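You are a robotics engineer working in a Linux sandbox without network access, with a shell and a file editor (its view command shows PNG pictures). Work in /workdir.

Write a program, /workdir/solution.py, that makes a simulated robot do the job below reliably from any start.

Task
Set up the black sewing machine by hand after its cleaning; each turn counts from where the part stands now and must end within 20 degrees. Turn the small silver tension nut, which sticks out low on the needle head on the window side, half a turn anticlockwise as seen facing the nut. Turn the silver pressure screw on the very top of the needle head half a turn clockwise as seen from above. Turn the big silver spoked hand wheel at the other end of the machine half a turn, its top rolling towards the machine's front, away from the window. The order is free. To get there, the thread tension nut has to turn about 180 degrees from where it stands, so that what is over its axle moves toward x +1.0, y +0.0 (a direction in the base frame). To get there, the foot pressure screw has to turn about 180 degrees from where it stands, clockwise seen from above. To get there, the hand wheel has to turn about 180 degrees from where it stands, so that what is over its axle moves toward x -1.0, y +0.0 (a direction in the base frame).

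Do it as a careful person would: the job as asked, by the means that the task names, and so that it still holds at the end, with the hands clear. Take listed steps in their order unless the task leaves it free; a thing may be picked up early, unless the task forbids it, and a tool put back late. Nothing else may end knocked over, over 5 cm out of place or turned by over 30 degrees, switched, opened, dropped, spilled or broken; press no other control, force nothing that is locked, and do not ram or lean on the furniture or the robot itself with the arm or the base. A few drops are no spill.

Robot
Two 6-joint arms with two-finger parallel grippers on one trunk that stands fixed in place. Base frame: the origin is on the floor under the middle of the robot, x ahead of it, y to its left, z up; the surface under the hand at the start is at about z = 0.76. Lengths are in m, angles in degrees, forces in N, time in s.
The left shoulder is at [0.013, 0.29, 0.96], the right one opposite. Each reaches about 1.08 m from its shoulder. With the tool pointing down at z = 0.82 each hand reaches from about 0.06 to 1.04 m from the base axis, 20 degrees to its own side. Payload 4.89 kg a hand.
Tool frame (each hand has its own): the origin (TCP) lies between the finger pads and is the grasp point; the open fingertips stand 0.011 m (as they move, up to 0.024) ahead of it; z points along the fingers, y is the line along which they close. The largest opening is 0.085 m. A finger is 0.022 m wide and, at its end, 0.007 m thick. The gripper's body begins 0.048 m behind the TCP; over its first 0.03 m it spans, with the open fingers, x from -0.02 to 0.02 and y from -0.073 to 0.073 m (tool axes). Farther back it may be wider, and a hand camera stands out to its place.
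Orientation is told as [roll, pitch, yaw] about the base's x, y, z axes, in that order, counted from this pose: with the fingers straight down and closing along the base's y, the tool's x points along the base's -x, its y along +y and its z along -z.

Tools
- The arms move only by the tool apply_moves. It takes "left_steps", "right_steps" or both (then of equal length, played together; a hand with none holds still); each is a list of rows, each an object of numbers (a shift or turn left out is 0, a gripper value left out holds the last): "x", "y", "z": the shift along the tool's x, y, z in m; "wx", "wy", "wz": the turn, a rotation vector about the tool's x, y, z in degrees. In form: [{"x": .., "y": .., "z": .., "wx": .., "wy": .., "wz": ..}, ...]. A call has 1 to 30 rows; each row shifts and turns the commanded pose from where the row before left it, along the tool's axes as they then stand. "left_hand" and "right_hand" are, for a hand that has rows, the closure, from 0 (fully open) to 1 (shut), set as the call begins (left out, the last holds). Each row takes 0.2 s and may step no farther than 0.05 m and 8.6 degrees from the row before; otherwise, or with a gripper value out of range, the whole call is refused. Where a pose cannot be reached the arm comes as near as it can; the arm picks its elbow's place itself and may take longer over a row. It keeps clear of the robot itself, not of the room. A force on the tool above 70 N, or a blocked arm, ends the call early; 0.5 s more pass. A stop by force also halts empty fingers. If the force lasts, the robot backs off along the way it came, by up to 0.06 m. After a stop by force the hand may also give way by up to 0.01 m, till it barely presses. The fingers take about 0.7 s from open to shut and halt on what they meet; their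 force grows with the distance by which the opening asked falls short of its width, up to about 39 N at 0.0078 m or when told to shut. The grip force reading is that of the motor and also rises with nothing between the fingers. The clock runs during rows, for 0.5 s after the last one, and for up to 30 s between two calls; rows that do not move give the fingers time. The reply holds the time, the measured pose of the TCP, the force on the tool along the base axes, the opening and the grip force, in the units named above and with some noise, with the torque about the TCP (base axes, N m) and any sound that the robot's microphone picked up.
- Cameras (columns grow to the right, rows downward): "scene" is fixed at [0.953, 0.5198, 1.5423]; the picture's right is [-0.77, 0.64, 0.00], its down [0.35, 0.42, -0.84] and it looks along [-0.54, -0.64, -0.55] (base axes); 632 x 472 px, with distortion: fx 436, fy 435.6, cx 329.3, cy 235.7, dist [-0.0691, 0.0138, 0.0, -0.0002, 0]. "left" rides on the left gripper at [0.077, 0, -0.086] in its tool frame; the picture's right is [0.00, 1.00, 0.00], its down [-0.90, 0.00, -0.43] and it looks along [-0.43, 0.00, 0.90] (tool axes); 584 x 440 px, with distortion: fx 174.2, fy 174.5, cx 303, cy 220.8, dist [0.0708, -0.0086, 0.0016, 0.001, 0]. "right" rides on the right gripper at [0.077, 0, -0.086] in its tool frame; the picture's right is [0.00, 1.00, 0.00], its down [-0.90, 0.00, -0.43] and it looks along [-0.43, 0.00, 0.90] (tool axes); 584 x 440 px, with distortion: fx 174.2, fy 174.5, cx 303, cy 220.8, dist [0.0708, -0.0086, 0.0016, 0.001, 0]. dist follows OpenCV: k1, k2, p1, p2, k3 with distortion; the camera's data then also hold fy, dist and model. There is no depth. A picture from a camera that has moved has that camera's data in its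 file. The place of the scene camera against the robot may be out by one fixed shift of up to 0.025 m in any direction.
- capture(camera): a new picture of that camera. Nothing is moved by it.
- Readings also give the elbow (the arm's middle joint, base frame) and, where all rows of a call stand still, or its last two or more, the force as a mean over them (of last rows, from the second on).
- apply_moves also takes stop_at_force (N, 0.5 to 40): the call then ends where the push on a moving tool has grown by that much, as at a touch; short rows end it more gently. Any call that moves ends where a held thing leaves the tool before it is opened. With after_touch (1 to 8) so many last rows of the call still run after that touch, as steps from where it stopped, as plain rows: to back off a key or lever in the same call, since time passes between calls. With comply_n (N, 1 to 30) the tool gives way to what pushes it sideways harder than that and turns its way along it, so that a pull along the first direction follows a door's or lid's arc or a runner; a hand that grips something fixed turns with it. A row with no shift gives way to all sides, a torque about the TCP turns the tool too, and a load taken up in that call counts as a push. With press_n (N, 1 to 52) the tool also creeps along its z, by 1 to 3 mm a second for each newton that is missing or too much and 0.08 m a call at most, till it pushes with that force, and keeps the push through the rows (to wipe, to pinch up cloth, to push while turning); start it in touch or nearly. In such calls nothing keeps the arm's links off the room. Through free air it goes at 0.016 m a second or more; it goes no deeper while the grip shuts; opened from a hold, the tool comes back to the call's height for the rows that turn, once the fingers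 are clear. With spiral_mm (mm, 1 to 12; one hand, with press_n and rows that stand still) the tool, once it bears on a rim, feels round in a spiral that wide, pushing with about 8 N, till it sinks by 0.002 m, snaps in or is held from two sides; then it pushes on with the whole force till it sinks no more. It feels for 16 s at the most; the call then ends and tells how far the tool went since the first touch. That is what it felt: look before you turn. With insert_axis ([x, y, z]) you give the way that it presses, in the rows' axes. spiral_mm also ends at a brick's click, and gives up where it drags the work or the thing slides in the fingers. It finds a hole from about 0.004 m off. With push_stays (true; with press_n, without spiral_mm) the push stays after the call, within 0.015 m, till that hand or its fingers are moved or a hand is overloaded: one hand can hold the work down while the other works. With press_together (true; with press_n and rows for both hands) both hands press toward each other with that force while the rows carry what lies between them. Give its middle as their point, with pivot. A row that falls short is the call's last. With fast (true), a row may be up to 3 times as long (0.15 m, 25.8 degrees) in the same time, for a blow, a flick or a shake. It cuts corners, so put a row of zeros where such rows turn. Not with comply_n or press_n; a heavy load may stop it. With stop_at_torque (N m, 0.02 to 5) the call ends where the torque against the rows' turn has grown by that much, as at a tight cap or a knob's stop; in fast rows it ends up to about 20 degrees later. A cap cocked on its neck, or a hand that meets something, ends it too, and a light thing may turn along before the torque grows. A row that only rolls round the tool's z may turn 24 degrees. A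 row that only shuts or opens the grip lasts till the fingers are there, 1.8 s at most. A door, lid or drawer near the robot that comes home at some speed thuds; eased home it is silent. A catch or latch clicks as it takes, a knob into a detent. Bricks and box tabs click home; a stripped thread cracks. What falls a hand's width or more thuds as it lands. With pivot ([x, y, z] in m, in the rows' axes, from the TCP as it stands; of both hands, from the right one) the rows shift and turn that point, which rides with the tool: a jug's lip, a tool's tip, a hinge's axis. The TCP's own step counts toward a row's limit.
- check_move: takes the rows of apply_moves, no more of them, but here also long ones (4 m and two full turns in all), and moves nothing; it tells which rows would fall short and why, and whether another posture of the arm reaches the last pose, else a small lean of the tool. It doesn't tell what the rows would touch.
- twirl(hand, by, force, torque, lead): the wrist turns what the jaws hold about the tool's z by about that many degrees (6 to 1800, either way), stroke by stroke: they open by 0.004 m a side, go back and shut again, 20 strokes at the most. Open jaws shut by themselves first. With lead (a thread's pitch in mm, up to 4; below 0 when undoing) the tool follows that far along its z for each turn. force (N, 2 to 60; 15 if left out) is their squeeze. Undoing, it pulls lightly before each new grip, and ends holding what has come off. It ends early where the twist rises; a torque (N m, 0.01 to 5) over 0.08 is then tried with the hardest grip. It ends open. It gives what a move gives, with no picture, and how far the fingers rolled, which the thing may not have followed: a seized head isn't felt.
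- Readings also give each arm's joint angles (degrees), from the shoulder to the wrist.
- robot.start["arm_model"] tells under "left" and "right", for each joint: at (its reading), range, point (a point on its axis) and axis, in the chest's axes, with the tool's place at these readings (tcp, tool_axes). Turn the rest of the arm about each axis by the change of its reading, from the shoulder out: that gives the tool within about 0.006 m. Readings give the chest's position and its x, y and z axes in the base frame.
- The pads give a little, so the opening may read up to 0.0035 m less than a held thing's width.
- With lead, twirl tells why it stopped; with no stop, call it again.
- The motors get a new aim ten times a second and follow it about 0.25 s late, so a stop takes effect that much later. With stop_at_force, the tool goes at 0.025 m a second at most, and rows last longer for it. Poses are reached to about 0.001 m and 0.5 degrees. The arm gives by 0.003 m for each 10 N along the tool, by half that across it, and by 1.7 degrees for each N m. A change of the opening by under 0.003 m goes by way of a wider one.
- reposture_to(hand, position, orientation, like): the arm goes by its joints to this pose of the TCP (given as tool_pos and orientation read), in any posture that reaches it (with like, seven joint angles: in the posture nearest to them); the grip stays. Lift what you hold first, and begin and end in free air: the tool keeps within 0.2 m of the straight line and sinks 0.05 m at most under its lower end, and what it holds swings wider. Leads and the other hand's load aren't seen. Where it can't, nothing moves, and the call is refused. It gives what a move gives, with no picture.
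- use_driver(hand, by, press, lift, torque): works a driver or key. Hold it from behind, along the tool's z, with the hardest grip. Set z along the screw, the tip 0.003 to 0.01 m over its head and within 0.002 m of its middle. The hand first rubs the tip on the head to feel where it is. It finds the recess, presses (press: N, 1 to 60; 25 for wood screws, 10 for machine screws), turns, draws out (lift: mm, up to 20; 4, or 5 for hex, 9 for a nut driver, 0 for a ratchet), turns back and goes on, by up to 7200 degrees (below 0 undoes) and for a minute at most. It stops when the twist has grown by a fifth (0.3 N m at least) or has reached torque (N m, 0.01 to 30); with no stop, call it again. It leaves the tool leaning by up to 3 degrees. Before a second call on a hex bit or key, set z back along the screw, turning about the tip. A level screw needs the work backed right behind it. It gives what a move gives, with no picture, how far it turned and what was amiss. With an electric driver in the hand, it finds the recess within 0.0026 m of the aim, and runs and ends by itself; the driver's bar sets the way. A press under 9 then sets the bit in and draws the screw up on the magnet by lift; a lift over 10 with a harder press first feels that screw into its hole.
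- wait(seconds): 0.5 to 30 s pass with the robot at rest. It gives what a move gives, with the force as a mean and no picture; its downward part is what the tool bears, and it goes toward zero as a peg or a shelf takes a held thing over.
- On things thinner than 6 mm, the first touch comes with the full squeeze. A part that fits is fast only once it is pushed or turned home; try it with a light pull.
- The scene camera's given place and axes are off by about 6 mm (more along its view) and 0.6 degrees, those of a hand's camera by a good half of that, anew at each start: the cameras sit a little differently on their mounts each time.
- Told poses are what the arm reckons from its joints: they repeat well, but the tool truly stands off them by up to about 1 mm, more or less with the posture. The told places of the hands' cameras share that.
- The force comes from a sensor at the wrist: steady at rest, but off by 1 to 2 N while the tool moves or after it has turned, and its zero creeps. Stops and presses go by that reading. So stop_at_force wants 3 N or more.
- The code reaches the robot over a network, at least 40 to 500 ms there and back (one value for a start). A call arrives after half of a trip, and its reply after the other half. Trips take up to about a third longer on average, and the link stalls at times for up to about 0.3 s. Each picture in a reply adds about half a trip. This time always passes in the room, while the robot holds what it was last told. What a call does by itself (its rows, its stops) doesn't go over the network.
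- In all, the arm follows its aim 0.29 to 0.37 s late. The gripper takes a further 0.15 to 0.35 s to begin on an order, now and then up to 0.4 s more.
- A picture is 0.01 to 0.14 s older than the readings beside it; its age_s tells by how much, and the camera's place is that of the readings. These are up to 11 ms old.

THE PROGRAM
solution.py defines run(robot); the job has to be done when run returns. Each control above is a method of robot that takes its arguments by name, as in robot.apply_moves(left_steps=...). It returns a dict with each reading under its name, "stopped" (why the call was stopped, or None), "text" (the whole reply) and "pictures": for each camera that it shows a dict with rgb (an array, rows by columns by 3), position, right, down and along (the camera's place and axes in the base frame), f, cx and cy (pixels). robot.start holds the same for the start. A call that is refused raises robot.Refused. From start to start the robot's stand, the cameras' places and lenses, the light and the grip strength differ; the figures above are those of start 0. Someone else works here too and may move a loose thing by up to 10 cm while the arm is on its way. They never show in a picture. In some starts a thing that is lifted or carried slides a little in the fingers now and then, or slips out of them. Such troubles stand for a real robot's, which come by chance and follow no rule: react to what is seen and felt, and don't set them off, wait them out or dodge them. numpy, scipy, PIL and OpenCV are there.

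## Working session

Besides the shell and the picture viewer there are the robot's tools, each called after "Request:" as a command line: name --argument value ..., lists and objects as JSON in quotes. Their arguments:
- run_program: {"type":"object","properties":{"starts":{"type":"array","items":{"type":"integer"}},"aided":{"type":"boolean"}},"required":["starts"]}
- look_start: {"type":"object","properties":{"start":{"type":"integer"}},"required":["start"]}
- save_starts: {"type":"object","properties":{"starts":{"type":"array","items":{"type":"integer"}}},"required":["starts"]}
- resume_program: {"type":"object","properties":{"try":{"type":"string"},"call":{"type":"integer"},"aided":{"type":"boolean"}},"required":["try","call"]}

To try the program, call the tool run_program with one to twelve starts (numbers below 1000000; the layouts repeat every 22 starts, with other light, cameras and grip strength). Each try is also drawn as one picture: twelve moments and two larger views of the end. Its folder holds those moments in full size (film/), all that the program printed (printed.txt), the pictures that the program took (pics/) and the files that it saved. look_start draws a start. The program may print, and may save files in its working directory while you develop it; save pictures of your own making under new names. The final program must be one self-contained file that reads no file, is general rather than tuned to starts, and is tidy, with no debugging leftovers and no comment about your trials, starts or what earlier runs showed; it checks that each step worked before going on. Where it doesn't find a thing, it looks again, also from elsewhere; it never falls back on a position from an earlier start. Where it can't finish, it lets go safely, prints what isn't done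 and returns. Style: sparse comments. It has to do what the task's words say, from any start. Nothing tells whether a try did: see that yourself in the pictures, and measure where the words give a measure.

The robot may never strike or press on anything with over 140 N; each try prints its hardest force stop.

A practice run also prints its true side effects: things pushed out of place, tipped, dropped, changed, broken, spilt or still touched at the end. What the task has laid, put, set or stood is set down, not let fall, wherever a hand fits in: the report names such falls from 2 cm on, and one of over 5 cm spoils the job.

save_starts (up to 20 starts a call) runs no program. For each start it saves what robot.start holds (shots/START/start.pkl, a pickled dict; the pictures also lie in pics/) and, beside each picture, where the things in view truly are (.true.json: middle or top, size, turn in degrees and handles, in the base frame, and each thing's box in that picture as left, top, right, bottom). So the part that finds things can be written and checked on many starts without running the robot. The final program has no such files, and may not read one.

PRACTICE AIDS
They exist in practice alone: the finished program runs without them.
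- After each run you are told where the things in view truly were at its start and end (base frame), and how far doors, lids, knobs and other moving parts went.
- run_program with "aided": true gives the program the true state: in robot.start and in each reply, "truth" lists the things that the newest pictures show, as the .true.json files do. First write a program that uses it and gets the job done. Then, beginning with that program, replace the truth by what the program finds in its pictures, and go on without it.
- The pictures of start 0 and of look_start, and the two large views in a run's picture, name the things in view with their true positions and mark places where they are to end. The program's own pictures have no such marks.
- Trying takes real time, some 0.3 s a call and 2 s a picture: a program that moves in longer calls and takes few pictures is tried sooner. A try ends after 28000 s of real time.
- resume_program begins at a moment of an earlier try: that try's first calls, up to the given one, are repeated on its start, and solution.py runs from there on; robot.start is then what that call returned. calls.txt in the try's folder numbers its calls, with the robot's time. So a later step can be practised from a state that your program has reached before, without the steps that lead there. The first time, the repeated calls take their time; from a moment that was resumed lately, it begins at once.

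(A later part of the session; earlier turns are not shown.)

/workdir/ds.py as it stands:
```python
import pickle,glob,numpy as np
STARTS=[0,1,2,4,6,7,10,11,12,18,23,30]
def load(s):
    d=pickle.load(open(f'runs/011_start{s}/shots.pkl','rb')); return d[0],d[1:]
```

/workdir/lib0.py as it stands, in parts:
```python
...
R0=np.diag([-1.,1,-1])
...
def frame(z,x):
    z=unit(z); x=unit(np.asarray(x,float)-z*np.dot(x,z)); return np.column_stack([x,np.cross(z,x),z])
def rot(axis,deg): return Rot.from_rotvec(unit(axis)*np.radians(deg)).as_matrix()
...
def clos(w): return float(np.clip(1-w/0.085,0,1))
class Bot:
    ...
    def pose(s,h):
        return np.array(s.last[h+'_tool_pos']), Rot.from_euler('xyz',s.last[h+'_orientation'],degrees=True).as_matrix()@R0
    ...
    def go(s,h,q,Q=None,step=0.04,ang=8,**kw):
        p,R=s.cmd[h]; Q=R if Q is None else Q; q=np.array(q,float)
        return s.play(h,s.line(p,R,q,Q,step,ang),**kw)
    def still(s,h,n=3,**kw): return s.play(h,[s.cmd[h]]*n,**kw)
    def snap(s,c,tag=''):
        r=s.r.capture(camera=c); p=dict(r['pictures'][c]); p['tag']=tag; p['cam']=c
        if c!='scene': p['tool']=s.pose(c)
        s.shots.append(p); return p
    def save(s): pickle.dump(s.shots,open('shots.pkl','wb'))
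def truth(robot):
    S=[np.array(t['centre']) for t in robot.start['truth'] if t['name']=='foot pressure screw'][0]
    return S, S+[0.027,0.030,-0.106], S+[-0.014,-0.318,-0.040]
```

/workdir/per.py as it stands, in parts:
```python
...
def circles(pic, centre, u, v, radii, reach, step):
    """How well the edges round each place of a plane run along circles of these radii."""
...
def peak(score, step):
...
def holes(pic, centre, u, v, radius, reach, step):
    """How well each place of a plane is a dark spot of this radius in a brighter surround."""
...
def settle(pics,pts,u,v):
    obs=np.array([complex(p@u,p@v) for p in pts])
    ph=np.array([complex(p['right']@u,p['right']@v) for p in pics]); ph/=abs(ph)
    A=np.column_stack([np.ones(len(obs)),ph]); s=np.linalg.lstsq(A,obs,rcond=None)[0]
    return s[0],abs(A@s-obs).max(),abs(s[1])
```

View /tmp/a.png

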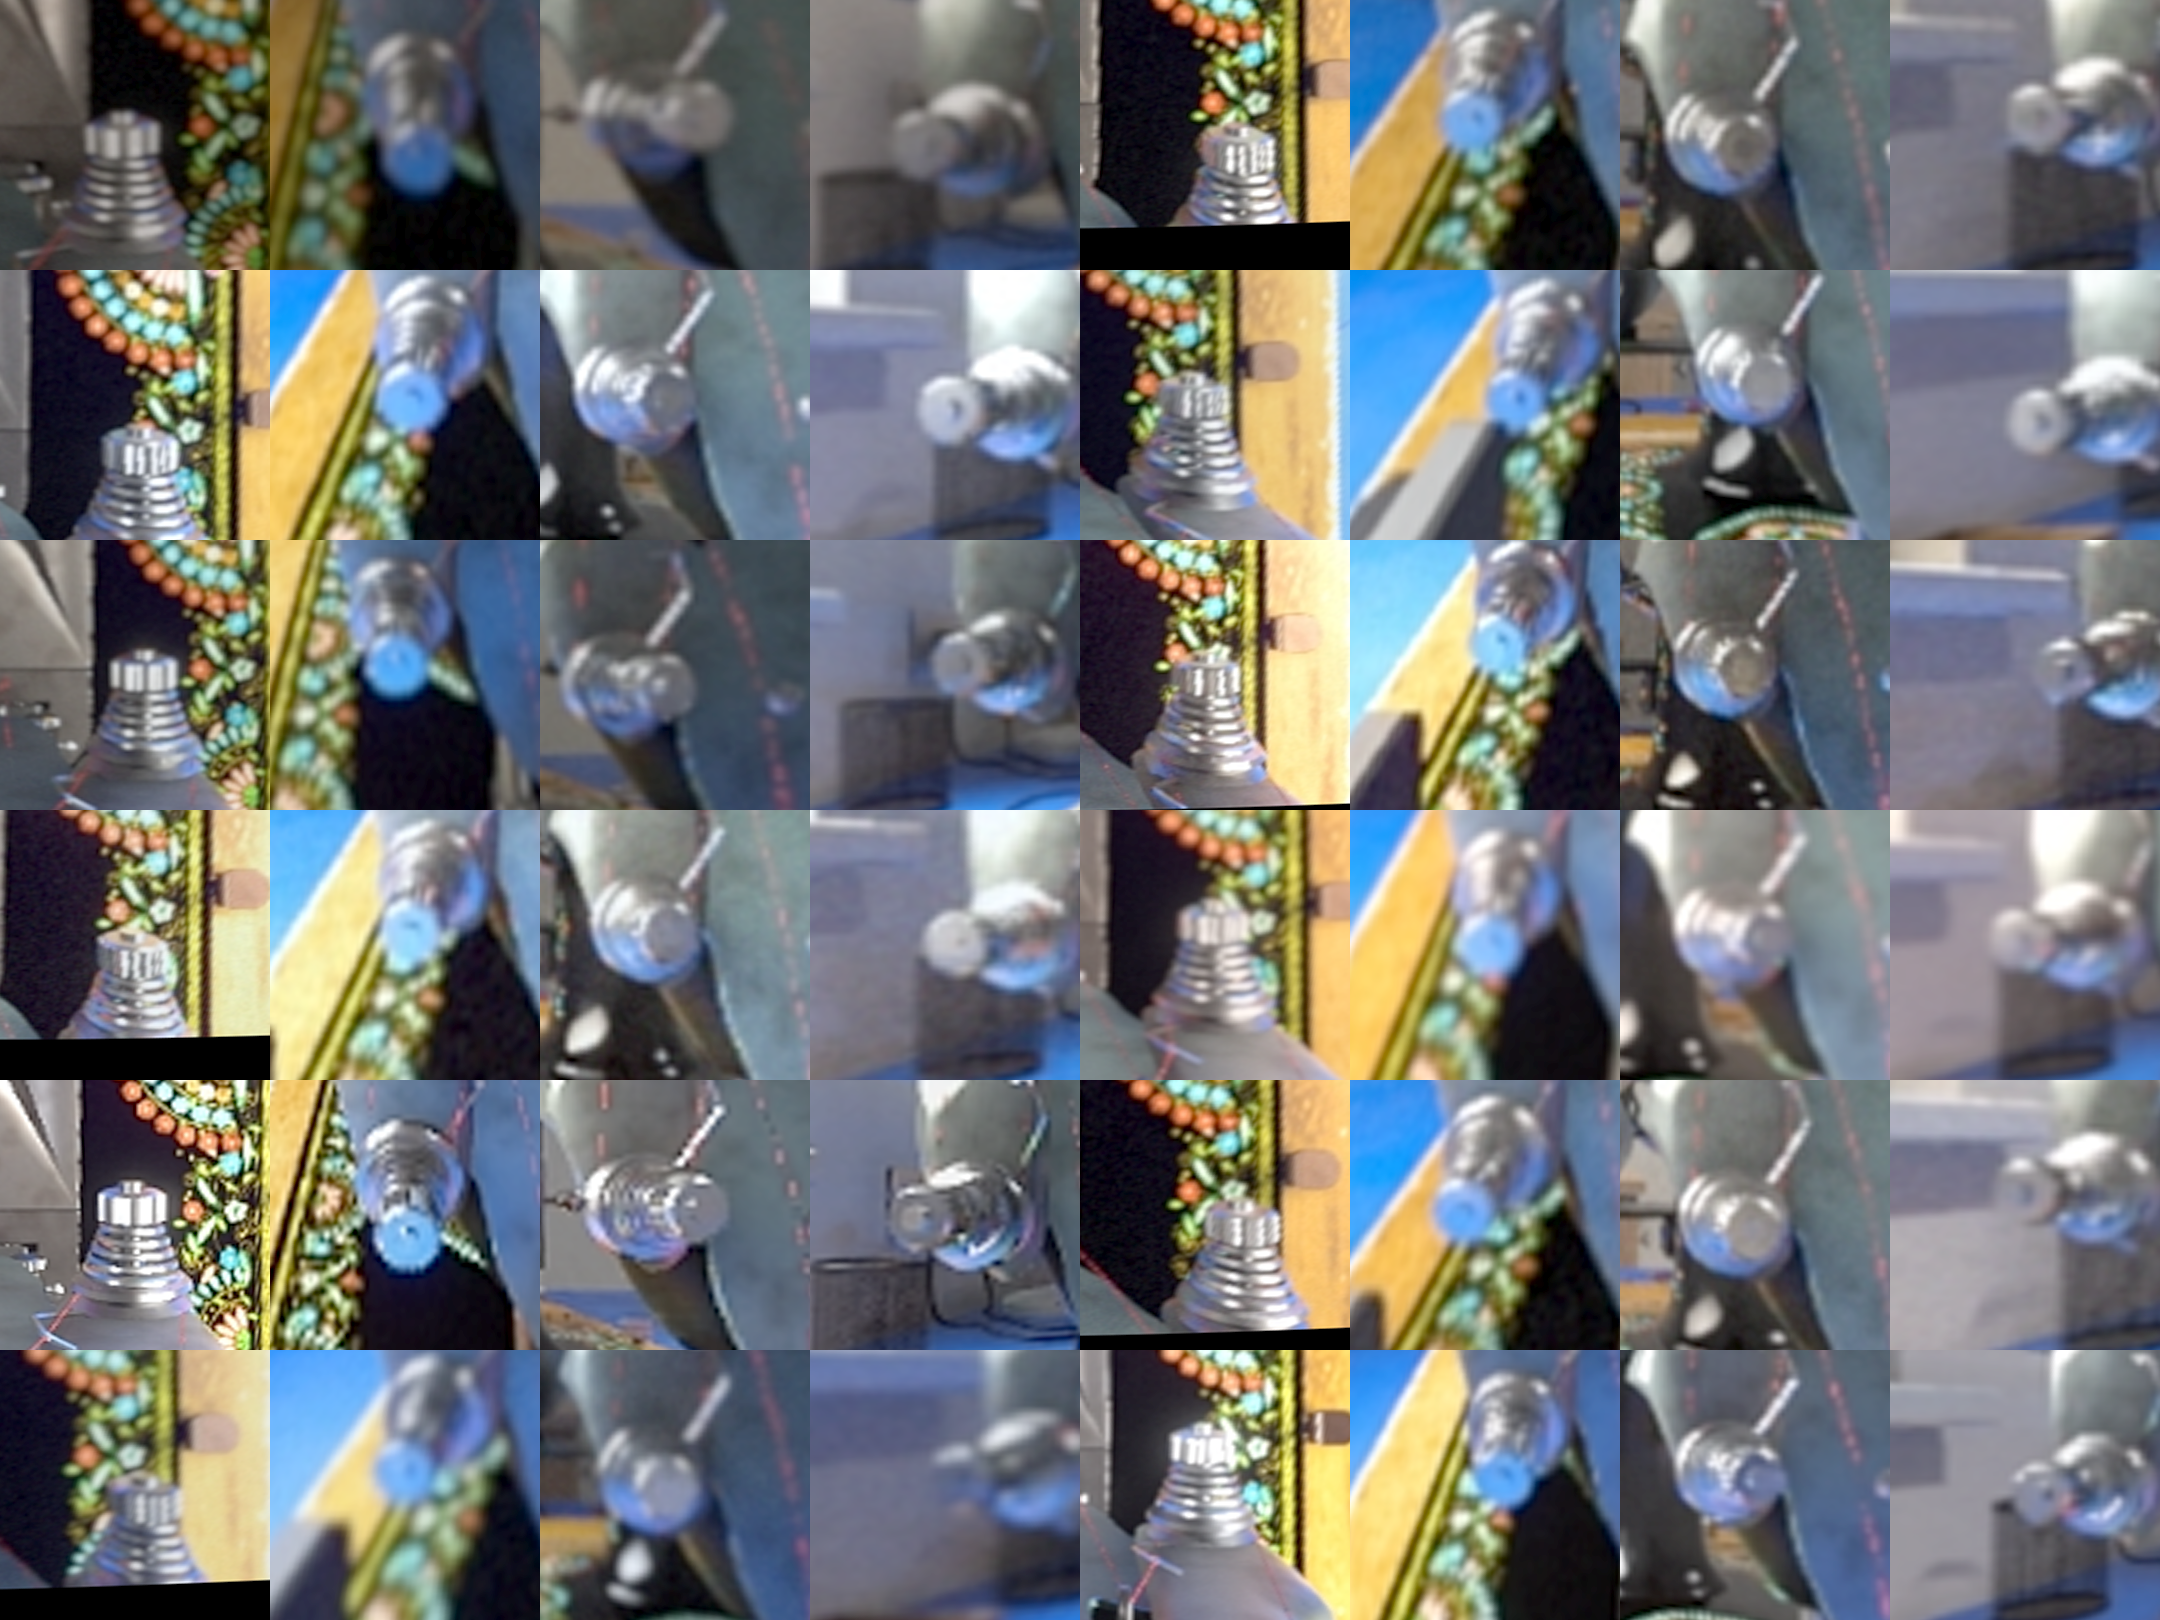

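```bash
cd /workdir && cat > t6.py <<'E'
from ds import *; from per import *; import time
np.set_printoptions(precision=2,suppress=True,linewidth=200)
D=[load(s) for s in STARTS]
rng=np.random.default_rng(0)
st=0.0005
for r in (0.0055,0.006,0.0065):
  E=[]
  for s,(T,P) in zip(STARTS,D):
    g=T['S']
    pts=[]
    for p in P[6:9]:
        m=0.5*holes(p,g,X,Y,0.0038,0.03,st)+0.5*circles(p,g,X,Y,[0.0083],0.03,st)
        a,b,v=peak(m,st); pts.append(g+a*X+b*Y)
    c,res,m=settle(P[6:9],pts,X,Y)
    S=np.array([c.real,c.imag,g[2]])
    mount=np.mean([p['tool'][1].T@(q-S) for p,q in zip(P[6:9],pts)],0)
    N=S+[0.027,0.033,-0.113]
    ms=[]
    for p in P[13:16]:
        q=dict(p,position=p['position']-p['tool'][1]@mount)
        ms.append(circles(q,N,X,Z,[r],0.012,st))
    a,b,v=peak(np.mean(ms,0),st)
    m=np.mean(ms,0);j,i=np.unravel_index(m.argmax(),m.shape); m[max(j-6,0):j+7,max(i-6,0):i+7]=-1
    E.append([a*1e3,b*1e3,v])
    if r==0.006: print(s,mount*1e3,np.array(E[-1]),round(m.max(),2),np.array([np.array(peak(m,st))*[1e3,1e3,1] for m in ms]).ravel())
  print(r,np.mean(E,0),np.std(E,0))
E
python t6.py
```

```text
0.0055 [-0.56  0.85  0.45] [0.56 0.86 0.06]
0 [-4.97  2.96 -0.  ] [0.17 1.06 0.49] 0.21 [ 0.67  0.57  0.58 -0.14  0.98  0.48 -0.26  1.55  0.51]
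1 [ 1.61 -2.45 -0.  ] [-0.82  1.16  0.46] 0.22 [-0.46  1.8   0.54 -1.22  0.65  0.42 -1.64  1.26  0.55]
2 [ 0.2   1.05 -0.  ] [-1.51  0.42  0.53] 0.21 [-1.42  0.19  0.69  9.96  1.21  0.37 -1.16  0.39  0.78]
4 [-0.06  3.64 -0.  ] [-0.6   0.63  0.48] 0.17 [ 0.18  1.06  0.42 -1.55 -0.01  0.45 -0.9   0.83  0.66]
6 [ 1.91 -1.63  0.  ] [ 0.02 -0.3   0.47] 0.2 [ 0.55 -1.21  0.66 -0.51 -0.42  0.45 -0.    0.35  0.51]
7 [ 3.95  0.11 -0.  ] [-0.33  1.21  0.38] 0.2 [-8.41  9.47  0.48  0.09  1.49  0.53 -1.1   1.    0.4 ]
10 [0.36 1.05 0.  ] [-1.28  1.32  0.42] 0.23 [ 0.32  0.95  0.48  8.52  4.66  0.4  -1.61  1.34  0.68]
11 [-2.34  0.65  0.  ] [0.41 1.65 0.4 ] 0.24 [ 0.75  1.87  0.68 11.38  1.18  0.47 -0.29  1.85  0.48]
12 [-4.36  0.81  0.  ] [0.04 0.34 0.48] 0.18 [ 0.49 -0.28  0.67 -0.15  0.79  0.45 -0.01  0.26  0.39]
18 [-0.01 -3.3   0.01] [-0.3   1.49  0.45] 0.22 [ 0.42  0.89  0.6  -1.87  0.68  0.54 -1.1   1.92  0.37]
23 [ 1.93 -0.83 -0.  ] [-0.61  0.79  0.43] 0.21 [ -0.3    0.41   0.52  -0.63   0.86   0.57 -10.28   5.03   0.31]
30 [ 1.03  1.76 -0.01] [1.14 0.11 0.3 ] 0.19 [-6.07  9.9   0.41  9.9   0.61  0.44 -1.27  0.71  0.35]
0.006 [-0.31  0.82  0.44] [0.7  0.57 0.06]
0.0065 [-0.02  0.57  0.4 ] [0.66 0.46 0.06]
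```

```bash
cd /workdir && ls runs/011_start1 runs/011_start1/pics | head -60; head -c 1500 runs/011_start1/calls.txt; echo; head -c 5000 runs/011_start1/printed.txt; cat runs/011_start1/pics/*001*.json | head -40
```

```text
runs/011_start1:
calls.txt
film
film.png
pics
printed.txt
shots.pkl
solution.py

runs/011_start1/pics:
000_left.json
000_left.png
000_right.json
000_right.png
000_scene.json
000_scene.png
002_right.json
002_right.png
006_right.json
006_right.png
009_right.json
009_right.png
013_right.json
013_right.png
023_right.json
023_right.png
028_left.json
028_left.png
031_left.json
031_left.png
033_left.json
033_left.png
036_left.json
036_left.png
038_left.json
038_left.png
040_left.json
040_left.png
043_left.json
043_left.png
046_left.json
046_left.png
050_left.json
050_left.png
052_left.json
052_left.png
056_left.json
056_left.png
1 3.2 s apply_moves
2 3.2 s capture
3 6.3 s apply_moves
4 9.4 s apply_moves
5 9.4 s capture
6 12.5 s apply_moves
7 12.6 s capture
8 15.6 s apply_moves
9 18.7 s apply_moves
10 18.8 s capture
11 19.9 s apply_moves
12 22.0 s apply_moves
13 23.3 s apply_moves
14 29.9 s apply_moves
15 31.2 s apply_moves
16 32.9 s apply_moves
17 36.3 s apply_moves
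18 36.4 s capture
19 40.3 s apply_moves
20 43.6 s apply_moves
21 46.3 s apply_moves
22 46.3 s capture
23 50.0 s apply_moves
24 50.1 s capture
25 53.1 s apply_moves
26 53.2 s capture
27 56.3 s apply_moves
28 56.3 s capture
29 57.4 s apply_moves
30 57.5 s capture
31 60.5 s apply_moves
32 60.6 s capture
33 63.7 s apply_moves
34 63.7 s capture
35 65.2 s apply_moves
36 66.7 s apply_moves
37 66.7 s capture
38 69.7 s apply_moves
39 70.8 s apply_moves
40 70.9 s capture
41 73.9 s apply_moves
42 74.0 s capture
43 77.1 s apply_moves
44 80.1 s apply_moves
45 80.2 s capture

   3.2 r  [ 0.7518 -0.3038  1.1946] e [ 0.6 -0.4 -0.9] [0.  0.1 0. ] J [-2, 30, 0, 44, 74, 90, -2] F [0.3, -0.6, -0.2] T [0.08, 0.04, 0.0] w 0.0852 0.0
   6.3 r  [ 0.7003 -0.3876  1.1375] e [ 0.3 -0.6 -0.5] [ 0.2 -0.1 -0.2] J [-9, 18, 0, 69, 88, 90, 81] F [2.3, 1.2, -1.7] T [-0.31, 0.26, -0.09] w 0.0852 0.0
   9.4 r  [ 0.6991 -0.3695  0.9812] e [ 0.2 -0.7 -0.4] [ 0.  -0.  -0.1] J [-28, 46, 0, 71, 27, 28, 0] F [2.5, 2.0, 2.0] T [-0.52, -0.06, 0.22] w 0.0852 0.0
  12.5 r  [ 0.699  -0.3694  0.9809] e [ 0.1 -0.6 -0.7] [ 0.   0.1 -0.2] J [-28, 46, 0, 71, 27, 28, -90] F [-1.1, 0.1, -2.1] T [0.27, -0.05, -0.26] w 0.0852 0.1
  15.6 r  [ 0.6993 -0.3698  0.9808] e [ 0.4 -1.  -0.8] [0.1 0.2 0. ] J [-28, 46, 0, 71, 27, 28, 0] F [2.8, 2.5, 1.2] T [-0.43, -0.06, 0.26] w 0.0852 0.0
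  18.7 r  [ 0.6989 -0.3695  0.981 ] e [-0.  -0.7 -0.6] [-0.1  0.4  0.1] J [-28, 46, 0, 71, 27, 28, 90] F [5.3, 3.2, 4.1] T [-0.91, -0.05, 0.64] w 0.0852 0.1
  19.9 r  [ 0.6863 -0.3566  1.032 ] e [ 0.4 -1.1 -0.6] [-0.2 -0.1 -0.2] J [-28, 40, 0, 72, 23, 28, 76] F [5.5, 3.1, 2.9] T [-0.75, -0.03, 0.63] w 0.03 0.1
  22.0 r in [ 0.6863 -0.3274  1.0322] e [ 0.4 -1.9 -0.4] [-0.1 -0.  -0. ] J [-25, 39, 0, 74, 24, 25, 76] F [-0.5, -0.6, 1.3] T [-0.08, 0.01, -0.03] w 0.03 0.0
STOP stopped in row 1 (right hand): the force on the tool changed by as much as was asked; the commanded pose now lies on the row's line, as far along as the tool got | stopped in row 1 (right hand): the force on the tool changed by as much as was asked; the commanded pose now lies on the row's line, as far along as the tool got
  23.3 r grip [ 0.6858 -0.328   1.032 ] e [-0.5 -0.6 -0.2] [ 0.  -0.1 -0. ] J [-26, 39, 0, 74, 24, 26, 76] F [0.2, -0.4, 0.5] T [0.07, 0.0, 0.02] w 0.0164 39.0
  29.9 r arc [ 0.7138 -0.3277  0.923 ] e [-0.3 -2.2 -0.4] [0.2 0.1 0.2] J [-24, 50, 0, 72, 32, 25, -105] F [-8.9, -6.5, -4.3] T [1.13, -0.04, -1.12] w 0.0164 39.1
  31.2 r open [ 0.7139 -0.3265  0.9229] e [-0.2 -1.  -0.5] [0.2 0.1 0.2] J [-24, 50, 0, 72, 32, 24, -105] F [-7.2, -3.3, -6.8] T [1.12, -0.01, -0.98] w 0.03 0.0
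  32.9 r out [ 0.7136 -0.3649  0.9226] e [-0.5  0.6 -0.8] [0.1 0.1 0. ] J [-27, 51, 0, 70, 31, 27, -105] F [-6.7, -3.4, -5.5] T [1.13, -0.01, -0.9] w 0.03 0.1
  36.3 r  [ 0.6989 -0.3675  0.9813] e [-0.   1.3 -0.3] [ 0.1 -0.2  0. ] J [-28, 46, 0, 71, 26, 28, 0] F [-2.1, -0.8, -2.1] T [0.38, -0.02, -0.32] w 0.0852 0.1
  40.3 r  [ 0.6997 -0.3875  1.1376] e [-0.3 -0.5 -0.4] [0.1 0.1 0.2] J [-9, 18, 0, 69, 87, 90, 81] F [-3.0, -1.7, -5.2] T [0.43, -0.45, 0.02] w 0.0852 0.0
  43.6 r  [ 0.3991 -0.3011  1.2692] e [-0.9 -1.1 -0.8] [0.1 0.  0.1] J [-3, -18, 0, 86, 68, 90, -3] F [-4.4, -3.2, -3.6] T [0.79, -0.56, 0.12] w 0.0852 0.0
  46.3 l  [0.7223 0.0368 1.2099] e [-41.9  23.2   6.5] [-0.1 -0.2 -0. ] J [20, 52, 0, 1, 54, 90, 20] F [-1.5, -0.3, -1.4] T [0.04, -0.2, -0.02] w 0.0852 0.0
  50.0 l  [0.6731 0.0313 1.0813] e [-41.8  22.5   7. ] [-0.2  0.   0.1] J [22, 31, 0, 59, 90, 90, 137] F [1.6, -1.4, -1.0] T [0.27, 0.09, -0.04] w 0.0852 0.0
  53.1 l  [0.673  0.0314 1.0811] e [-41.9  22.6   6.8] [-0.3 -0.1  0.1] J [22, 31, 0, 59, 90, 90, 47] F [-0.4, -0.4, -1.0] T [0.06, -0.09, 0.0] w 0.0852 0.0
  56.3 l  [0.6732 0.0315 1.0809] e [-41.7  22.7   6.6] [-0.2 -0.3  0. ] J [22, 31, 0, 59, 90, 90, -43] F [-3.1, 1.3, -0.8] T [-0.24, -0.33, 0.01] w 0.0852 0.1
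  57.4 l  [ 0.6977 -0.0224  1.0807] e [-42.6  23.2   6.4] [-0.  -0.2  0.1] J [25, 40, 0, 44, 85, 90, -40] F [-2.4, 1.6, -0.6] T [-0.29, -0.24, 0.03] w 0.0852 0.0
  60.5 l  [0.7273 0.0573 1.0813] e [-42.   23.1   7. ] [-0.  -0.2  0.2] J [18, 37, 0, 50, 87, 90, 44] F [-1.0, -1.1, -0.4] T [0.18, -0.21, -0.01] w 0.0852 0.0
  63.7 l  [0.6474 0.0858 1.0813] e [-42.1  22.6   7. ] [ 0.1 -0.2 -0. ] J [18, 24, 0, 70, 94, 90, 133] F [1.2, -1.4, -1.4] T [0.28, 0.0, -0.03] w 0.0852 0.0
  65.2 l  [0.6996 0.1634 1.0814] e [-41.4  22.4   6.4] [-0.2 -0.   0.1] J [11, 26, 0, 67, 93, 90, 101] F [0.4, -1.9, -1.3] T [0.32, -0.07, -0.03] w 0.0852 0.1
  66.7 l  [0.7015 0.1611 0.9596] e [-42.   22.2   6.6] [-0.1 -0.1  0.2] J [11, 29, 0, 80, 109, 90, 101] F [0.1, -1.3, -1.1] T [0.24, -0.08, -0.02] w 0.0852 0.0
  69.7 l  [0.7001 0.1529 0.9241] e [-40.9  22.    7.4] [ 0.2 -0.1  0.4] J [-10, 42, 0, 86, 57, 10, 18] F [3.3, 1.1, 0.8] T [0.13, 0.0, -0.62] w 0.0852 0.0
  70.8 l  [0.6994 0.1028 0.9202] e [-41.   21.8   6.4] [-0.2 -0.3 -0.1] J [-5, 42, 0, 88, 68, 6, 27] F [3.1, 2.3, 0.3] T [0.04, -0.01, -0.56] w 0.0852 0.2
  73.9 l  [0.6996 0.1035 0.9203] e [-40.8  22.5   6.5] [0. 0. 0.] J [-5, 42, 0, 89, 70, 6, 119] F [5.3, -1.6, -0.9] T [0.0, -0.06, -0.92] w 0.0852 0.1
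  77.1 l  [0.6997 0.1035 0.9205] e [-40.7  22.5   6.7] [-0.  -0.5  0.1] J [-5, 42, 0, 89, 70, 6, 29] F [3.3, 0.4, 0.6] T [0.11, -0.01, -0.6] w 0.0852 0.0
  80.1 l  [0.6996 0.1033 0.9206] e [-40.8  22.3   6.8] [-0.1 -0.2 -0. ] J [-5, 42, 0, 89, 70, 6, -61] F [-1.2, 3.3, 0.9] T [0.03, 0.04, 0.16] w 0.0852 0.0cat: 'runs/011_start1/pics/*001*.json': No such file or directory
```

```bash
cd /workdir && grep -h "STOP" runs/*/printed.txt | sed 's/row [0-9]*/row N/g' | sort | uniq -c; grep -h " r in " runs/011*/printed.txt | cut -c1-170; grep -h " r arc " runs/011*/printed.txt | cut -c1-190;  cat runs/010_start37/printed.txt | cut -c1-200 | head -70
```

```text
     27 STOP stopped in row N (left hand): the force on the tool changed by as much as was asked; the commanded pose now lies on the row's line, as far along as the tool got | stopped in row N (left hand): the force on the tool changed by as much as was asked; the commanded pose now lies on the row's line, as far along as the tool got
      6 STOP stopped in row N (right hand): the force on the tool changed by as much as was asked; the commanded pose now lies on the row's line, as far along as the tool got | stopped in row N (right hand): the force on the tool changed by as much as was asked; the commanded pose now lies on the row's line, as far along as the tool got
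      1 STOP t: 35.7
  23.6 r in [ 0.6352 -0.2754  1.0324] e [-0.7  0.1 -0.2] [-0. -0.  0.] J [-23, 32, 0, 87, 29, 23, 76] F [-0.2, -1.3, 0.7] T [0.02, -0.01, 0.04] w 0.03 0.0
  22.0 r in [ 0.6863 -0.3274  1.0322] e [ 0.4 -1.9 -0.4] [-0.1 -0.  -0. ] J [-25, 39, 0, 74, 24, 25, 76] F [-0.5, -0.6, 1.3] T [-0.08, 0.01, -0.03] w 0.03 0.0
  25.8 r in [ 0.6849 -0.3266  1.0323] e [-1.  -1.1 -0.3] [ 0.2 -0.1 -0.1] J [-25, 39, 0, 74, 23, 25, 75] F [-0.2, -1.4, 1.3] T [-0.13, 0.0, 0.03] w 0.03 0.1
  26.0 r in [ 0.6858 -0.2773  1.0327] e [-0.1 -1.8  0.1] [ 0.1 -0.2 -0.2] J [-21, 38, 0, 76, 24, 21, 75] F [0.1, -0.4, 0.4] T [0.04, 0.01, 0.09] w 0.0295 0.0
  24.2 r in [ 0.6361 -0.2762  1.0329] e [ 0.2 -0.7  0.3] [ 0.2 -0.1  0.1] J [-23, 32, 0, 87, 28, 23, 75] F [0.1, -0.5, 0.6] T [-0.03, 0.0, 0.0] w 0.0299 0.0
  23.5 r in [ 0.686  -0.3251  1.0332] e [0.1 0.4 0.6] [ 0.2 -0.1  0.1] J [-25, 40, 0, 74, 23, 25, 75] F [-1.2, -1.9, 1.6] T [0.01, 0.01, -0.08] w 0.03 0.0
  24.1 r in [ 0.6856 -0.2768  1.0322] e [-0.3 -1.3 -0.4] [ 0.1  0.1 -0.1] J [-21, 38, 0, 76, 24, 21, 75] F [-0.1, -2.6, 1.8] T [-0.03, -0.01, 0.03] w 0.0296 0.1
  27.3 r in [ 0.6866 -0.3257  1.0332] e [ 0.7 -0.2  0.6] [-0.1  0.2  0.1] J [-25, 39, 0, 74, 24, 25, 76] F [-0.1, -0.2, 0.2] T [0.04, -0.02, -0.02] w 0.03 0.0
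  22.1 r in [ 0.6847 -0.2759  1.032 ] e [-1.2 -0.4 -0.6] [-0.2  0.1 -0. ] J [-21, 38, 0, 77, 25, 21, 76] F [0.0, -2.0, 2.1] T [-0.09, -0.01, 0.01] w 0.03 0.1
  23.9 r in [ 0.6873 -0.3295  1.032 ] e [ 1.4 -4.  -0.6] [-0.3 -0.1  0.2] J [-26, 40, 0, 74, 24, 26, 76] F [0.0, -0.5, 0.5] T [-0.06, -0.01, -0.01] w 0.0304 0.1
  25.0 r in [ 0.6361 -0.2759  1.0335] e [ 0.2 -0.4  0.9] [-0.1  0.3 -0. ] J [-23, 32, 0, 87, 29, 23, 76] F [-0.1, 0.1, -0.1] T [0.01, -0.02, 0.01] w 0.03 0.1
  22.9 r in [ 0.6846 -0.3276  1.0321] e [-1.3 -2.1 -0.5] [-0.1  0.1 -0.1] J [-26, 39, 0, 74, 24, 25, 76] F [0.7, 0.2, 1.4] T [-0.03, 0.02, 0.13] w 0.0304 0.1
  32.1 r arc [ 0.663  -0.2753  0.9231] e [-1.1  0.2 -0.3] [ 0.3 -0.1  0.2] J [-22, 44, 0, 85, 38, 22, -105] F [3.7, 7.7, 2.1] T [0.07, 0.03, 1.04] w 0.0164 39.1
  29.9 r arc [ 0.7138 -0.3277  0.923 ] e [-0.3 -2.2 -0.4] [0.2 0.1 0.2] J [-24, 50, 0, 72, 32, 25, -105] F [-8.9, -6.5, -4.3] T [1.13, -0.04, -1.12] w 0.0164 39.1
  34.0 r arc [ 0.7136 -0.3263  0.9232] e [-0.5 -0.8 -0.2] [ 0.2  0.2 -0.1] J [-24, 50, 0, 72, 32, 24, -105] F [6.8, -7.8, -12.3] T [1.89, 0.16, 0.31] w 0.0164 36.8
  34.5 r arc [ 0.714  -0.2771  0.9237] e [-0.1 -1.6  0.3] [-0.1  0.2 -0. ] J [-20, 49, 0, 75, 34, 20, -104] F [-2.1, -17.9, 1.4] T [-0.35, 0.23, -0.59] w 0.0164 34.3
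  32.8 r arc [ 0.6632 -0.2762  0.9234] e [-0.9 -0.7  0. ] [-0.2  0.3  0.1] J [-22, 43, 0, 86, 39, 22, -104] F [6.1, -4.6, -1.0] T [1.12, -0.02, 0.92] w 0.0164 36.9
  31.9 r arc [ 0.7139 -0.325   0.9231] e [-0.2  0.5 -0.3] [ 0.1 -0.2  0.2] J [-24, 50, 0, 72, 32, 24, -105] F [-6.5, -0.7, -3.0] T [0.99, -0.09, -0.75] w 0.0164 42.0
  32.5 r arc [ 0.7135 -0.2753  0.9235] e [-0.6  0.2  0.1] [ 0.1 -0.1  0. ] J [-20, 49, 0, 74, 33, 20, -105] F [3.6, -1.9, 8.8] T [-0.9, 0.07, 0.44] w 0.0163 39.6
  36.0 r arc [ 0.714  -0.3256  0.9233] e [-0.1 -0.1 -0.1] [ 0.3 -0.3  0.2] J [-24, 50, 0, 72, 32, 24, -105] F [-5.0, -4.0, -4.4] T [0.58, 0.1, -0.76] w 0.0164 35.6
  30.6 r arc [ 0.7138 -0.276   0.9225] e [-0.3 -0.5 -0.9] [ 0.1  0.2 -0.2] J [-20, 49, 0, 75, 34, 20, -104] F [4.9, -3.9, 11.8] T [-1.7, 0.07, -0.11] w 0.0165 32.1
  32.5 r arc [ 0.7139 -0.3287  0.9244] e [-0.2 -3.2  1. ] [ 0.1 -0.2 -0.3] J [-24, 50, 0, 72, 32, 24, -105] F [-6.1, -13.7, 8.4] T [-1.2, -0.12, -0.47] w 0.0165 23.8
  34.4 r arc [ 0.6643 -0.2758  0.9235] e [ 0.2 -0.3  0.1] [-0.3 -0.2  0.2] J [-22, 43, 0, 86, 40, 22, -104] F [1.0, -2.6, -6.7] T [0.3, 0.08, 0.36] w 0.0163 35.1
  31.0 r arc [ 0.7141 -0.3278  0.9235] e [-0.  -2.3  0.1] [ 0.  -0.2  0.3] J [-24, 50, 0, 72, 32, 25, -105] F [4.9, -6.8, 3.6] T [0.06, -0.07, 0.96] w 0.0163 33.5
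  69.5 l  [0.6648 0.0608 1.0545] e [ 0.8 -0.2 -0.5] [ 0.4 -0.1  0.1] J [20, 28, 0, 67, 96, 90, 45] F [0.1, -2.9, 0.0] T [0.41, 0.08, 0.05] w 0.0228 0.0
  71.6 l in [0.6647 0.0609 1.0442] e [ 0.7 -0.1  0.2] [ 0.4 -0.1  0.2] J [20, 28, 0, 69, 97, 90, 45] F [0.0, -0.5, 0.1] T [0.07, -0.02, 0.01] w 0.0228 0.0
  72.6 l back [0.6647 0.0609 1.0442] e [ 0.7 -0.1  0.2] [ 0.4 -0.   0.1] J [20, 28, 0, 69, 97, 90, 52] F [-0.4, 0.6, 0.0] T [-0.09, -0.08, -0.01] w 0.0228 0.0
  74.3 l grip [0.6647 0.061  1.0442] e [0.7 0.  0.2] [ 0.4 -0.   0.1] J [20, 28, 0, 69, 97, 90, 52] F [-0.3, 0.8, 0.6] T [-0.03, 0.08, -0.02] w 0.0177 40.7
  76.0 l turn [0.6649 0.0607 1.0442] e [ 0.9 -0.3  0.2] [ 0.3 -0.1  0.3] J [20, 28, 0, 69, 97, 90, 38] F [-0.4, -0.7, 0.6] T [0.08, 0.04, 0.04] w 0.0177 41.2
  77.4 l open [0.6649 0.0607 1.0443] e [ 0.9 -0.3  0.3] [ 0.3 -0.1  0.3] J [20, 28, 0, 69, 97, 90, 38] F [-0.1, -0.4, -0.1] T [0.07, 0.01, 0.02] w 0.022 0.0
   total 14.8 [15.0]
  79.1 l back [0.6649 0.0607 1.0443] e [ 0.9 -0.3  0.3] [ 0.4 -0.   0.1] J [20, 28, 0, 68, 97, 90, 52] F [0.2, 0.3, -0.1] T [-0.06, 0.01, 0.0] w 0.022 0.1
  80.7 l grip [0.6642 0.0606 1.0445] e [ 0.2 -0.4  0.5] [ 0.4 -0.   0.2] J [20, 28, 0, 69, 97, 90, 53] F [-0.6, -0.6, 1.4] T [0.01, 0.1, -0.04] w 0.0177 41.1
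  82.4 l turn [0.6642 0.0605 1.0445] e [ 0.2 -0.5  0.5] [0.2 0.1 0. ] J [20, 28, 0, 69, 97, 90, 37] F [-0.4, -4.0, -0.2] T [0.14, 0.09, 0.03] w 0.0177 40.8
  83.8 l open [0.6643 0.0613 1.0444] e [0.3 0.3 0.4] [0.2 0.1 0. ] J [20, 28, 0, 69, 97, 90, 37] F [0.2, -0.8, -0.6] T [0.1, 0.03, 0.01] w 0.0232 0.1
   total 30.000000000000004 
  85.1 l back [0.6643 0.0613 1.0445] e [0.3 0.3 0.5] [0.2 0.1 0.2] J [20, 28, 0, 69, 97, 90, 52] F [0.1, 0.9, -0.1] T [-0.13, 0.03, 0.0] w 0.0232 0.0
  86.5 l grip [0.6646 0.0609 1.0445] e [ 0.6 -0.1  0.5] [0.1 0.1 0.2] J [20, 28, 0, 69, 97, 90, 52] F [1.5, -1.1, 0.1] T [-0.06, 0.04, -0.01] w 0.0173 40.5
  88.2 l turn [0.6648 0.0607 1.0443] e [ 0.8 -0.3  0.3] [0.1 0.1 0.1] J [20, 28, 0, 68, 97, 90, 37] F [-0.1, -1.5, 0.2] T [0.01, -0.05, 0.01] w 0.0173 40.6
  90.2 l open [0.6648 0.0607 1.0443] e [ 0.8 -0.3  0.3] [0.1 0.1 0.1] J [20, 28, 0, 68, 97, 90, 37] F [-0.2, -1.0, 0.2] T [0.14, -0.01, 0.01] w 0.0228 0.1
   total 45.10000000000001 [45.4]
  91.7 l back [0.6648 0.0607 1.0444] e [ 0.8 -0.3  0.4] [0.  0.1 0.1] J [20, 28, 0, 68, 97, 90, 52] F [0.2, 1.4, -0.3] T [-0.19, 0.01, -0.03] w 0.0232 0.0
  93.2 l grip [0.664  0.0605 1.0445] e [ 0.  -0.5  0.5] [-0.  -0.   0.1] J [20, 28, 0, 69, 97, 90, 52] F [1.0, -1.2, 0.3] T [0.06, 0.04, -0.02] w 0.0177 41.1
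  94.8 l turn [0.6642 0.0604 1.0445] e [ 0.2 -0.6  0.5] [0.  0.3 0.1] J [20, 28, 0, 68, 97, 90, 37] F [-0.6, -3.3, 2.4] T [0.02, -0.02, 0.05] w 0.0177 40.5
  96.7 l open [0.6642 0.0604 1.0445] e [ 0.2 -0.6  0.5] [0.  0.3 0.1] J [20, 28, 0, 68, 96, 90, 37] F [0.0, -0.7, -0.1] T [0.11, 0.01, 0.04] w 0.022 0.1
   total 60.10000000000001 
  97.9 l back [0.6643 0.0612 1.044 ] e [0.3 0.2 0. ] [0.4 0.4 0.2] J [20, 28, 0, 68, 96, 90, 52] F [-0.1, 0.9, 0.1] T [-0.13, -0.01, -0.02] w 0.022 0.1
  99.6 l grip [0.6644 0.0609 1.044 ] e [ 0.4 -0.1  0. ] [0.4 0.4 0.2] J [20, 28, 0, 68, 96, 90, 52] F [1.1, -0.4, 0.0] T [-0.28, -0.12, -0.03] w 0.0177 40.5
 101.3 l turn [0.6646 0.0605 1.044 ] e [ 0.6 -0.5  0. ] [0.4 0.2 0.1] J [20, 28, 0, 68, 96, 90, 37] F [-0.4, -3.6, -0.4] T [0.01, -0.1, 0.03] w 0.0177 40.7
 102.7 l open [0.6647 0.0609 1.044 ] e [ 0.7 -0.1  0. ] [ 0.3  0.3 -0. ] J [20, 28, 0, 68, 96, 90, 37] F [0.0, -0.4, -0.5] T [0.05, 0.0, 0.02] w 0.0232 0.1
   total 75.20000000000002 
 104.0 l back [0.6647 0.0609 1.044 ] e [ 0.7 -0.1  0. ] [ 0.2  0.4 -0. ] J [20, 29, 0, 68, 96, 90, 52] F [0.0, 0.8, -0.1] T [-0.09, -0.01, -0.01] w 0.0232 0.1
 105.4 l grip [0.6647 0.0609 1.044 ] e [ 0.7 -0.1  0. ] [ 0.2  0.4 -0. ] J [20, 29, 0, 68, 96, 90, 52] F [-0.4, 0.9, -0.2] T [-0.22, -0.11, -0.03] w 0.0173 40.1
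 107.1 l turn [0.6648 0.0606 1.044 ] e [ 0.8 -0.4  0. ] [0.3 0.3 0.1] J [20, 29, 0, 68, 96, 90, 37] F [0.0, -1.6, 0.3] T [0.29, 0.03, 0.04] w 0.0173 40.4
 108.8 l open [0.6648 0.0606 1.044 ] e [ 0.8 -0.4  0. ] [0.3 0.3 0.1] J [20, 29, 0, 68, 96, 90, 37] F [-0.3, -0.9, 0.2] T [0.14, -0.03, 0.02] w 0.0228 0.0
   total 90.10000000000002 [90.8]
 110.3 l back [0.6648 0.0606 1.044 ] e [ 0.8 -0.4  0. ] [0.2 0.4 0.1] J [20, 29, 0, 68, 96, 90, 52] F [-0.2, 0.8, -0.2] T [-0.12, -0.03, -0.02] w 0.0232 0.1
 111.9 l grip [0.6647 0.0608 1.0441] e [ 0.7 -0.2  0.1] [0.3 0.4 0.1] J [20, 29, 0, 68, 96, 90, 52] F [0.2, 1.0, -0.5] T [-0.27, -0.1, -0.02] w 0.0177 40.6
 113.6 l turn [0.6646 0.0606 1.0441] e [ 0.6 -0.4  0.1] [0.4 0.  0.1] J [20, 28, 0, 68, 97, 90, 37] F [0.1, -0.5, 0.3] T [-0.11, 0.02, 0.02] w 0.0177 41.3
 115.0 l open [0.6649 0.0614 1.0441] e [0.9 0.4 0.1] [ 0.3 -0.   0.1] J [20, 28, 0, 69, 97, 90, 37] F [-0.5, -0.5, 0.3] T [0.07, -0.05, 0.01] w 0.022 0.1
   total 105.10000000000002 
 116.3 l back [0.6648 0.0612 1.0441] e [0.8 0.2 0.1] [0.4 0.1 0.1] J [20, 28, 0, 68, 97, 90, 52] F [0.5, 0.2, -0.5] T [-0.08, 0.09, -0.01] w 0.022 0.6
 117.8 l grip [0.6649 0.0609 1.0442] e [ 0.9 -0.1  0.2] [0.3 0.2 0.1] J [20, 28, 0, 68, 97, 90, 52] F [0.6, -0.8, 0.2] T [-0.05, 0.14, -0.01] w 0.0177 40.8
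 119.4 l turn [0.6649 0.0606 1.0442] e [ 0.9 -0.4  0.2] [ 0.3 -0.  -0.1] J [20, 28, 0, 69, 97, 90, 37] F [3.5, -2.9, 0.2] T [0.08, -0.05, 0.01] w 0.0177 41.0
 120.9 l open [0.6641 0.0608 1.044 ] e [ 0.1 -0.2  0. ] [ 0.2 -0.  -0.1] J [20, 28, 0, 69, 97, 90, 37] F [-0.3, -0.9, 0.6] T [0.16, -0.04, 0.01] w 0.0232 0.1
   total 120.30000000000003 
 122.1 l back [0.6641 0.0608 1.044 ] e [ 0.1 -0.2  0. ] [ 0.3 -0.1  0. ] J [20, 28, 0, 69, 97, 90, 52] F [0.4, 0.9, -0.2] T [-0.14, 0.06, -0.02] w 0.0232 0.0
 123.8 l grip [0.6643 0.0606 1.0441] e [ 0.3 -0.4  0.1] [0.2 0.  0. ] J [20, 28, 0, 69, 97, 90, 52] F [0.8, -0.2, 0.2] T [-0.13, 0.09, -0.01] w 0.0173 40.7
 125.5 l turn [0.6643 0.0604 1.0441] e [ 0.3 -0.6  0.1] [ 0.2 -0.   0. ] J [20, 28, 0, 69, 97, 90, 37] F [-0.7, -3.6, 0.4] T [-0.08, -0.18, 0.03] w 0.0173 40.7
 126.9 l open [0.6645 0.061  1.0441] e [0.5 0.  0.1] [ 0.2 -0.   0. ] J [20, 28, 0, 69, 97, 90, 37] F [-0.2, -0.7, 0.4] T [0.1, -0.01, 0.02] w 0.0232 0.1
   total 135.3 [136.3]
 128.4 l back [0.6645 0.061  1.0441] e [0.5 0.  0.1] [0.2 0.  0.1] J [20, 28, 0, 69, 97, 90, 52] F [-0.4, 0.7, 0.0] T [-0.09, -0.09, -0.01] w 0.0232 0.0
 129.9 l grip [0.6646 0.0609 1.0441] e [ 0.6 -0.1  0.1] [ 0.1 -0.   0.2] J [20, 28, 0, 69, 97, 90, 52] F [-0.1, 0.6, 0.1] T [-0.3, -0.12, 0.0] w 0.0177 41.1
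 131.6 l turn [0.6648 0.0607 1.0441] e [ 0.8 -0.3  0.1] [ 0.1 -0.1 -0.1] J [20, 28, 0, 69, 97, 90, 37] F [-0.4, -1.8, 1.4] T [0.31, 0.05, 0.01] w 0.0177 40.3
 133.1 l open [0.6648 0.0607 1.0441] e [ 0.8 -0.3  0.1] [ 0.1 -0.1 -0.1] J [20, 28, 0, 69, 97, 90, 37] F [-0.5, -0.9, 0.4] T [0.14, -0.04, 0.0] w 0.0232 0.1
   total 150.60000000000002 
 134.3 l back [0.6648 0.0606 1.0441] e [ 0.8 -0.4  0.1] [ 0.1 -0.   0.2] J [20, 28, 0, 69, 97, 90, 52] F [0.4, 0.6, 0.1] T [-0.11, 0.05, -0.01] w 0.0232 0.1
 136.0 l grip [0.664  0.0606 1.0443] e [ 0.  -0.4  0.3] [ 0.1 -0.1  0.1] J [20, 28, 0, 69, 97, 90, 52] F [-0.2, -0.5, 0.6] T [0.0, 0.11, -0.03] w 0.0177 41.2
 137.6 l turn [0.6642 0.0605 1.0443] e [ 0.2 -0.5  0.3] [-0.1  0.2  0.1] J [20, 28, 0, 69, 97, 90, 37] F [-0.7, -3.5, 0.1] T [-0.03, 0.07, 0.03] w 0.0177 40.7
 139.3 l open [0.6645 0.0617 1.0443] e [0.5 0.7 0.3] [0.5 0.2 0. ] J [20, 28, 0, 68, 97, 90, 37] F [0.1, -1.3, 0.0] T [0.18, 0.03, 0.02] w 0.022 0.2
   total 165.60000000000002 
 140.6 l back [0.6645 0.0617 1.0443] e [0.5 0.7 0.3] [0.4 0.3 0.1] J [20, 28, 0, 68, 96, 90, 52] F [0.4, 1.1, -0.2] T [-0.17, 0.05, -0.01] w 0.022 0.1
 142.2 l grip [0.6648 0.0612 1.0444] e [0.8 0.2 0.4] [0.3 0.2 0.1] J [20, 28, 0, 68, 96, 90, 52] F [1.9, -0.8, 0.4] T [-0.11, 0.17, -0.02] w 0.0173 40.8
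 143.9 l turn [0.6649 0.0605 1.0442] e [ 0.9 -0.5  0.2] [0.4 0.2 0.1] J [20, 28, 0, 68, 97, 90, 37] F [0.3, -1.3, 1.3] T [0.22, 0.08, 0.05] w 0.0173 40.5
 145.8 l open [0.6641 0.0608 1.0441] e [ 0.1 -0.2  0.1] [0.4 0.2 0.1] J [20, 28, 0, 68, 97, 90, 37] F [0.1, -0.7, 0.4] T [0.12, 0.02, 0.03] w 0.0228 0.0
   total 180.60000000000002 [181.7]
 147.3 l  [0.6642 0.0607 1.0951] e [ 0.2 -0.3  0.1] [0.3 0.1 0.1] J [20, 28, 0, 62, 90, 90, 37] F [-0.2, -1.0, -0.1] T [0.14, 0.0, 0.0] w 0.0232 0.0
```

```bash
cd /workdir && cat lib0.py > solution.py && cat >> solution.py <<'E'
def run(robot):
    b=Bot(robot)
    b.log=lambda *a: None
    import builtins
    S,N,W=truth(robot)
    h='right'
    def wp(th,back=0.0,r=0.0564):
        t=np.radians(th); u=np.array([np.cos(t),0,np.sin(t)])
        return W+r*u+Y*(0.0055-0.024-back), frame(Y,[np.sin(t),0,-np.cos(t)])
    b.go(h,W+[0.05,0.0,0.22],R0)
    b.go(h,W+[0,-0.08,0.16],rot(Z,-90)@R0)
    b.go(h,W+[0,-0.065,0],frame(Y,Z))
    out=[]
    for th,w in ((104.5,0.0),(104.5,0.03),(104.5,0.026),(104.5,0.022),(164.5,0.03),(164.5,0.024),(101,0.024),(108,0.024)):
        b.go(h,*wp(th,0.025),grip=clos(w))
        b.still(h,2)
        b.go(h,*wp(th,-0.012),step=0.0013,stop_at_force=3)
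        p=b.pose(h)[0]
        out.append(f"{th} {w} tip {(p[1]+0.024-W[1])*1e3:.1f} {bool(b.last['stopped'])} F {b.last['right_force']} T {b.last['right_wrist_torque']} w {b.last['right_grip_width']}")
        b.snap(h); b.snap('scene') if th==104.5 and w==0.03 else None
        b.go(h,*wp(th,0.025))
    b.save()
    print('\n'.join(out))
E
sed -i "s/; print('STOP',s.last\['stopped'\],'|',s.last\['text'\].split('\\\\n')\[-1\])//" solution.py; grep -n "STOP" solution.py
```

```text
(no output)
```

Request:
run_program --starts '[1]' --aided true

```text
start 1: the program ran to its end; ended at 86 s after 44 calls; force stops 0; side effects: none; picture: runs/012_start1/film.png
truly, at the start (base frame, m): thread tension nut middle [0.741, 0.041, 0.912], turned to 0.0 degrees (shut 0.0, open 240.0); foot pressure screw middle [0.714, 0.011, 1.018], turned to 0.0 degrees (shut 0.0, open 240.0); hand wheel middle [0.7, -0.303, 0.978], turned to 0.0 degrees (shut 0.0, open 360.0); needle bar middle [0.697, 0.01, 0.955], slid to 0.0 (shut -0.001, open 0.028)
truly, at the end (base frame, m): thread tension nut middle [0.741, 0.041, 0.912], turned to 0.0 degrees (shut 0.0, open 240.0); foot pressure screw middle [0.714, 0.011, 1.018], turned to 0.0 degrees (shut 0.0, open 240.0); hand wheel middle [0.7, -0.303, 0.978], turned to -0.0 degrees (shut 0.0, open 360.0); clutch knob middle [0.7, -0.318, 0.978], turned to 0.0 degrees (shut 0.0, open 70.0); winder spindle shaft middle [0.7, -0.28, 1.036], turned to -0.0 degrees (shut 0.0, open 360.0); bobbin winder middle [0.682, -0.267, 1.026], slid to -0.0 (shut 0.0, open 0.006); red thread spool middle [0.701, -0.21, 1.033], turned -90.0 degrees; motor pulley middle [0.778, -0.29, 0.934], turned to -0.0 degrees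 (shut 0.0, open 360.0); stitch length lever middle [0.649, -0.221, 0.908], slid to 0.027 (shut 0.0, open 0.041); accessory box lid middle [0.698, -0.329, 0.827], turned to -0.0 degrees (shut 0.0, open 125.0); sewing machine middle [0.713, -0.147, 0.913], turned to -0.0 degrees (shut 0.0, open 48.0); bed latch middle [0.604, -0.229, 0.83], turned to 0.0 degrees (shut 0.0, open 90.0); beige trial scrap middle [0.625, -0.475, 0.763], its own corners [[0.567, -0.434, 0.763], [0.573, -0.524, 0.763], [0.683, -0.516, 0.763], [0.677, -0.426, 0.763]], 100% lying open; motor cord middle [0.862, -0.42, 0.784]; sewing machine base middle [0.705, -0.126, 0.792], turned -90.0 degrees; speed pedal middle [0.648, -0.6, 0.808], turned to -0.0 degrees (shut 0.0, open 14.0)
truly, parts that move: thread tension nut turns from 0 (shut) to 240 (open) degrees: 0 at the start, 0 to 0 on the way, 0 at the end; foot pressure screw turns from 0 (shut) to 240 (open) degrees: 0 at the start, 0 to 0 on the way, 0 at the end; hand wheel turns from 0 (shut) to 360 (open) degrees: 0 at the start, 0 to 0 on the way, -0 at the end; needle bar slides from -1 (shut) to 28 (open) mm: 0 at the start, 0 to 0 on the way, 0 at the end; winder spindle shaft turns from 0 (shut) to 360 (open) degrees: 0 at the start, 0 to 0 on the way, -0 at the end; bobbin winder slides from 0 (shut) to 6 (open) mm: -0 at the start, -0 to -0 on the way, -0 at the end; clutch knob turns from 0 (shut) to 70 (open) degrees: 0 at the start, 0 to 0 on the way, 0 at the end; stitch length lever slides from 0 (shut) to 41 (open) mm: 27 at the start, 27 to 27 on the way, 27 at the end
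104.5 0.0 tip -7.3 True F [-0.4, -0.7, 0.3] T [-0.03, 0.0, -0.02] w 0.0
104.5 0.03 tip 16.5 True F [0.1, 0.3, 0.2] T [0.02, 0.0, 0.02] w 0.03
104.5 0.026 tip 18.0 False F [0.1, -0.6, 0.1] T [-0.01, -0.01, 0.01] w 0.026
104.5 0.022 tip 18.3 False F [-0.1, -0.3, 0.0] T [-0.01, -0.01, -0.01] w 0.022
164.5 0.03 tip 4.7 True F [-0.7, -0.4, 0.0] T [0.05, -0.01, 0.03] w 0.03
164.5 0.024 tip 17.4 False F [0.0, -0.2, 0.1] T [-0.01, -0.01, 0.01] w 0.024
101 0.024 tip 17.7 False F [0.4, -0.3, 0.7] T [-0.1, -0.01, 0.05] w 0.024
108 0.024 tip 19.1 False F [-0.3, -0.7, 0.1] T [-0.03, -0.01, -0.05] w 0.024
```

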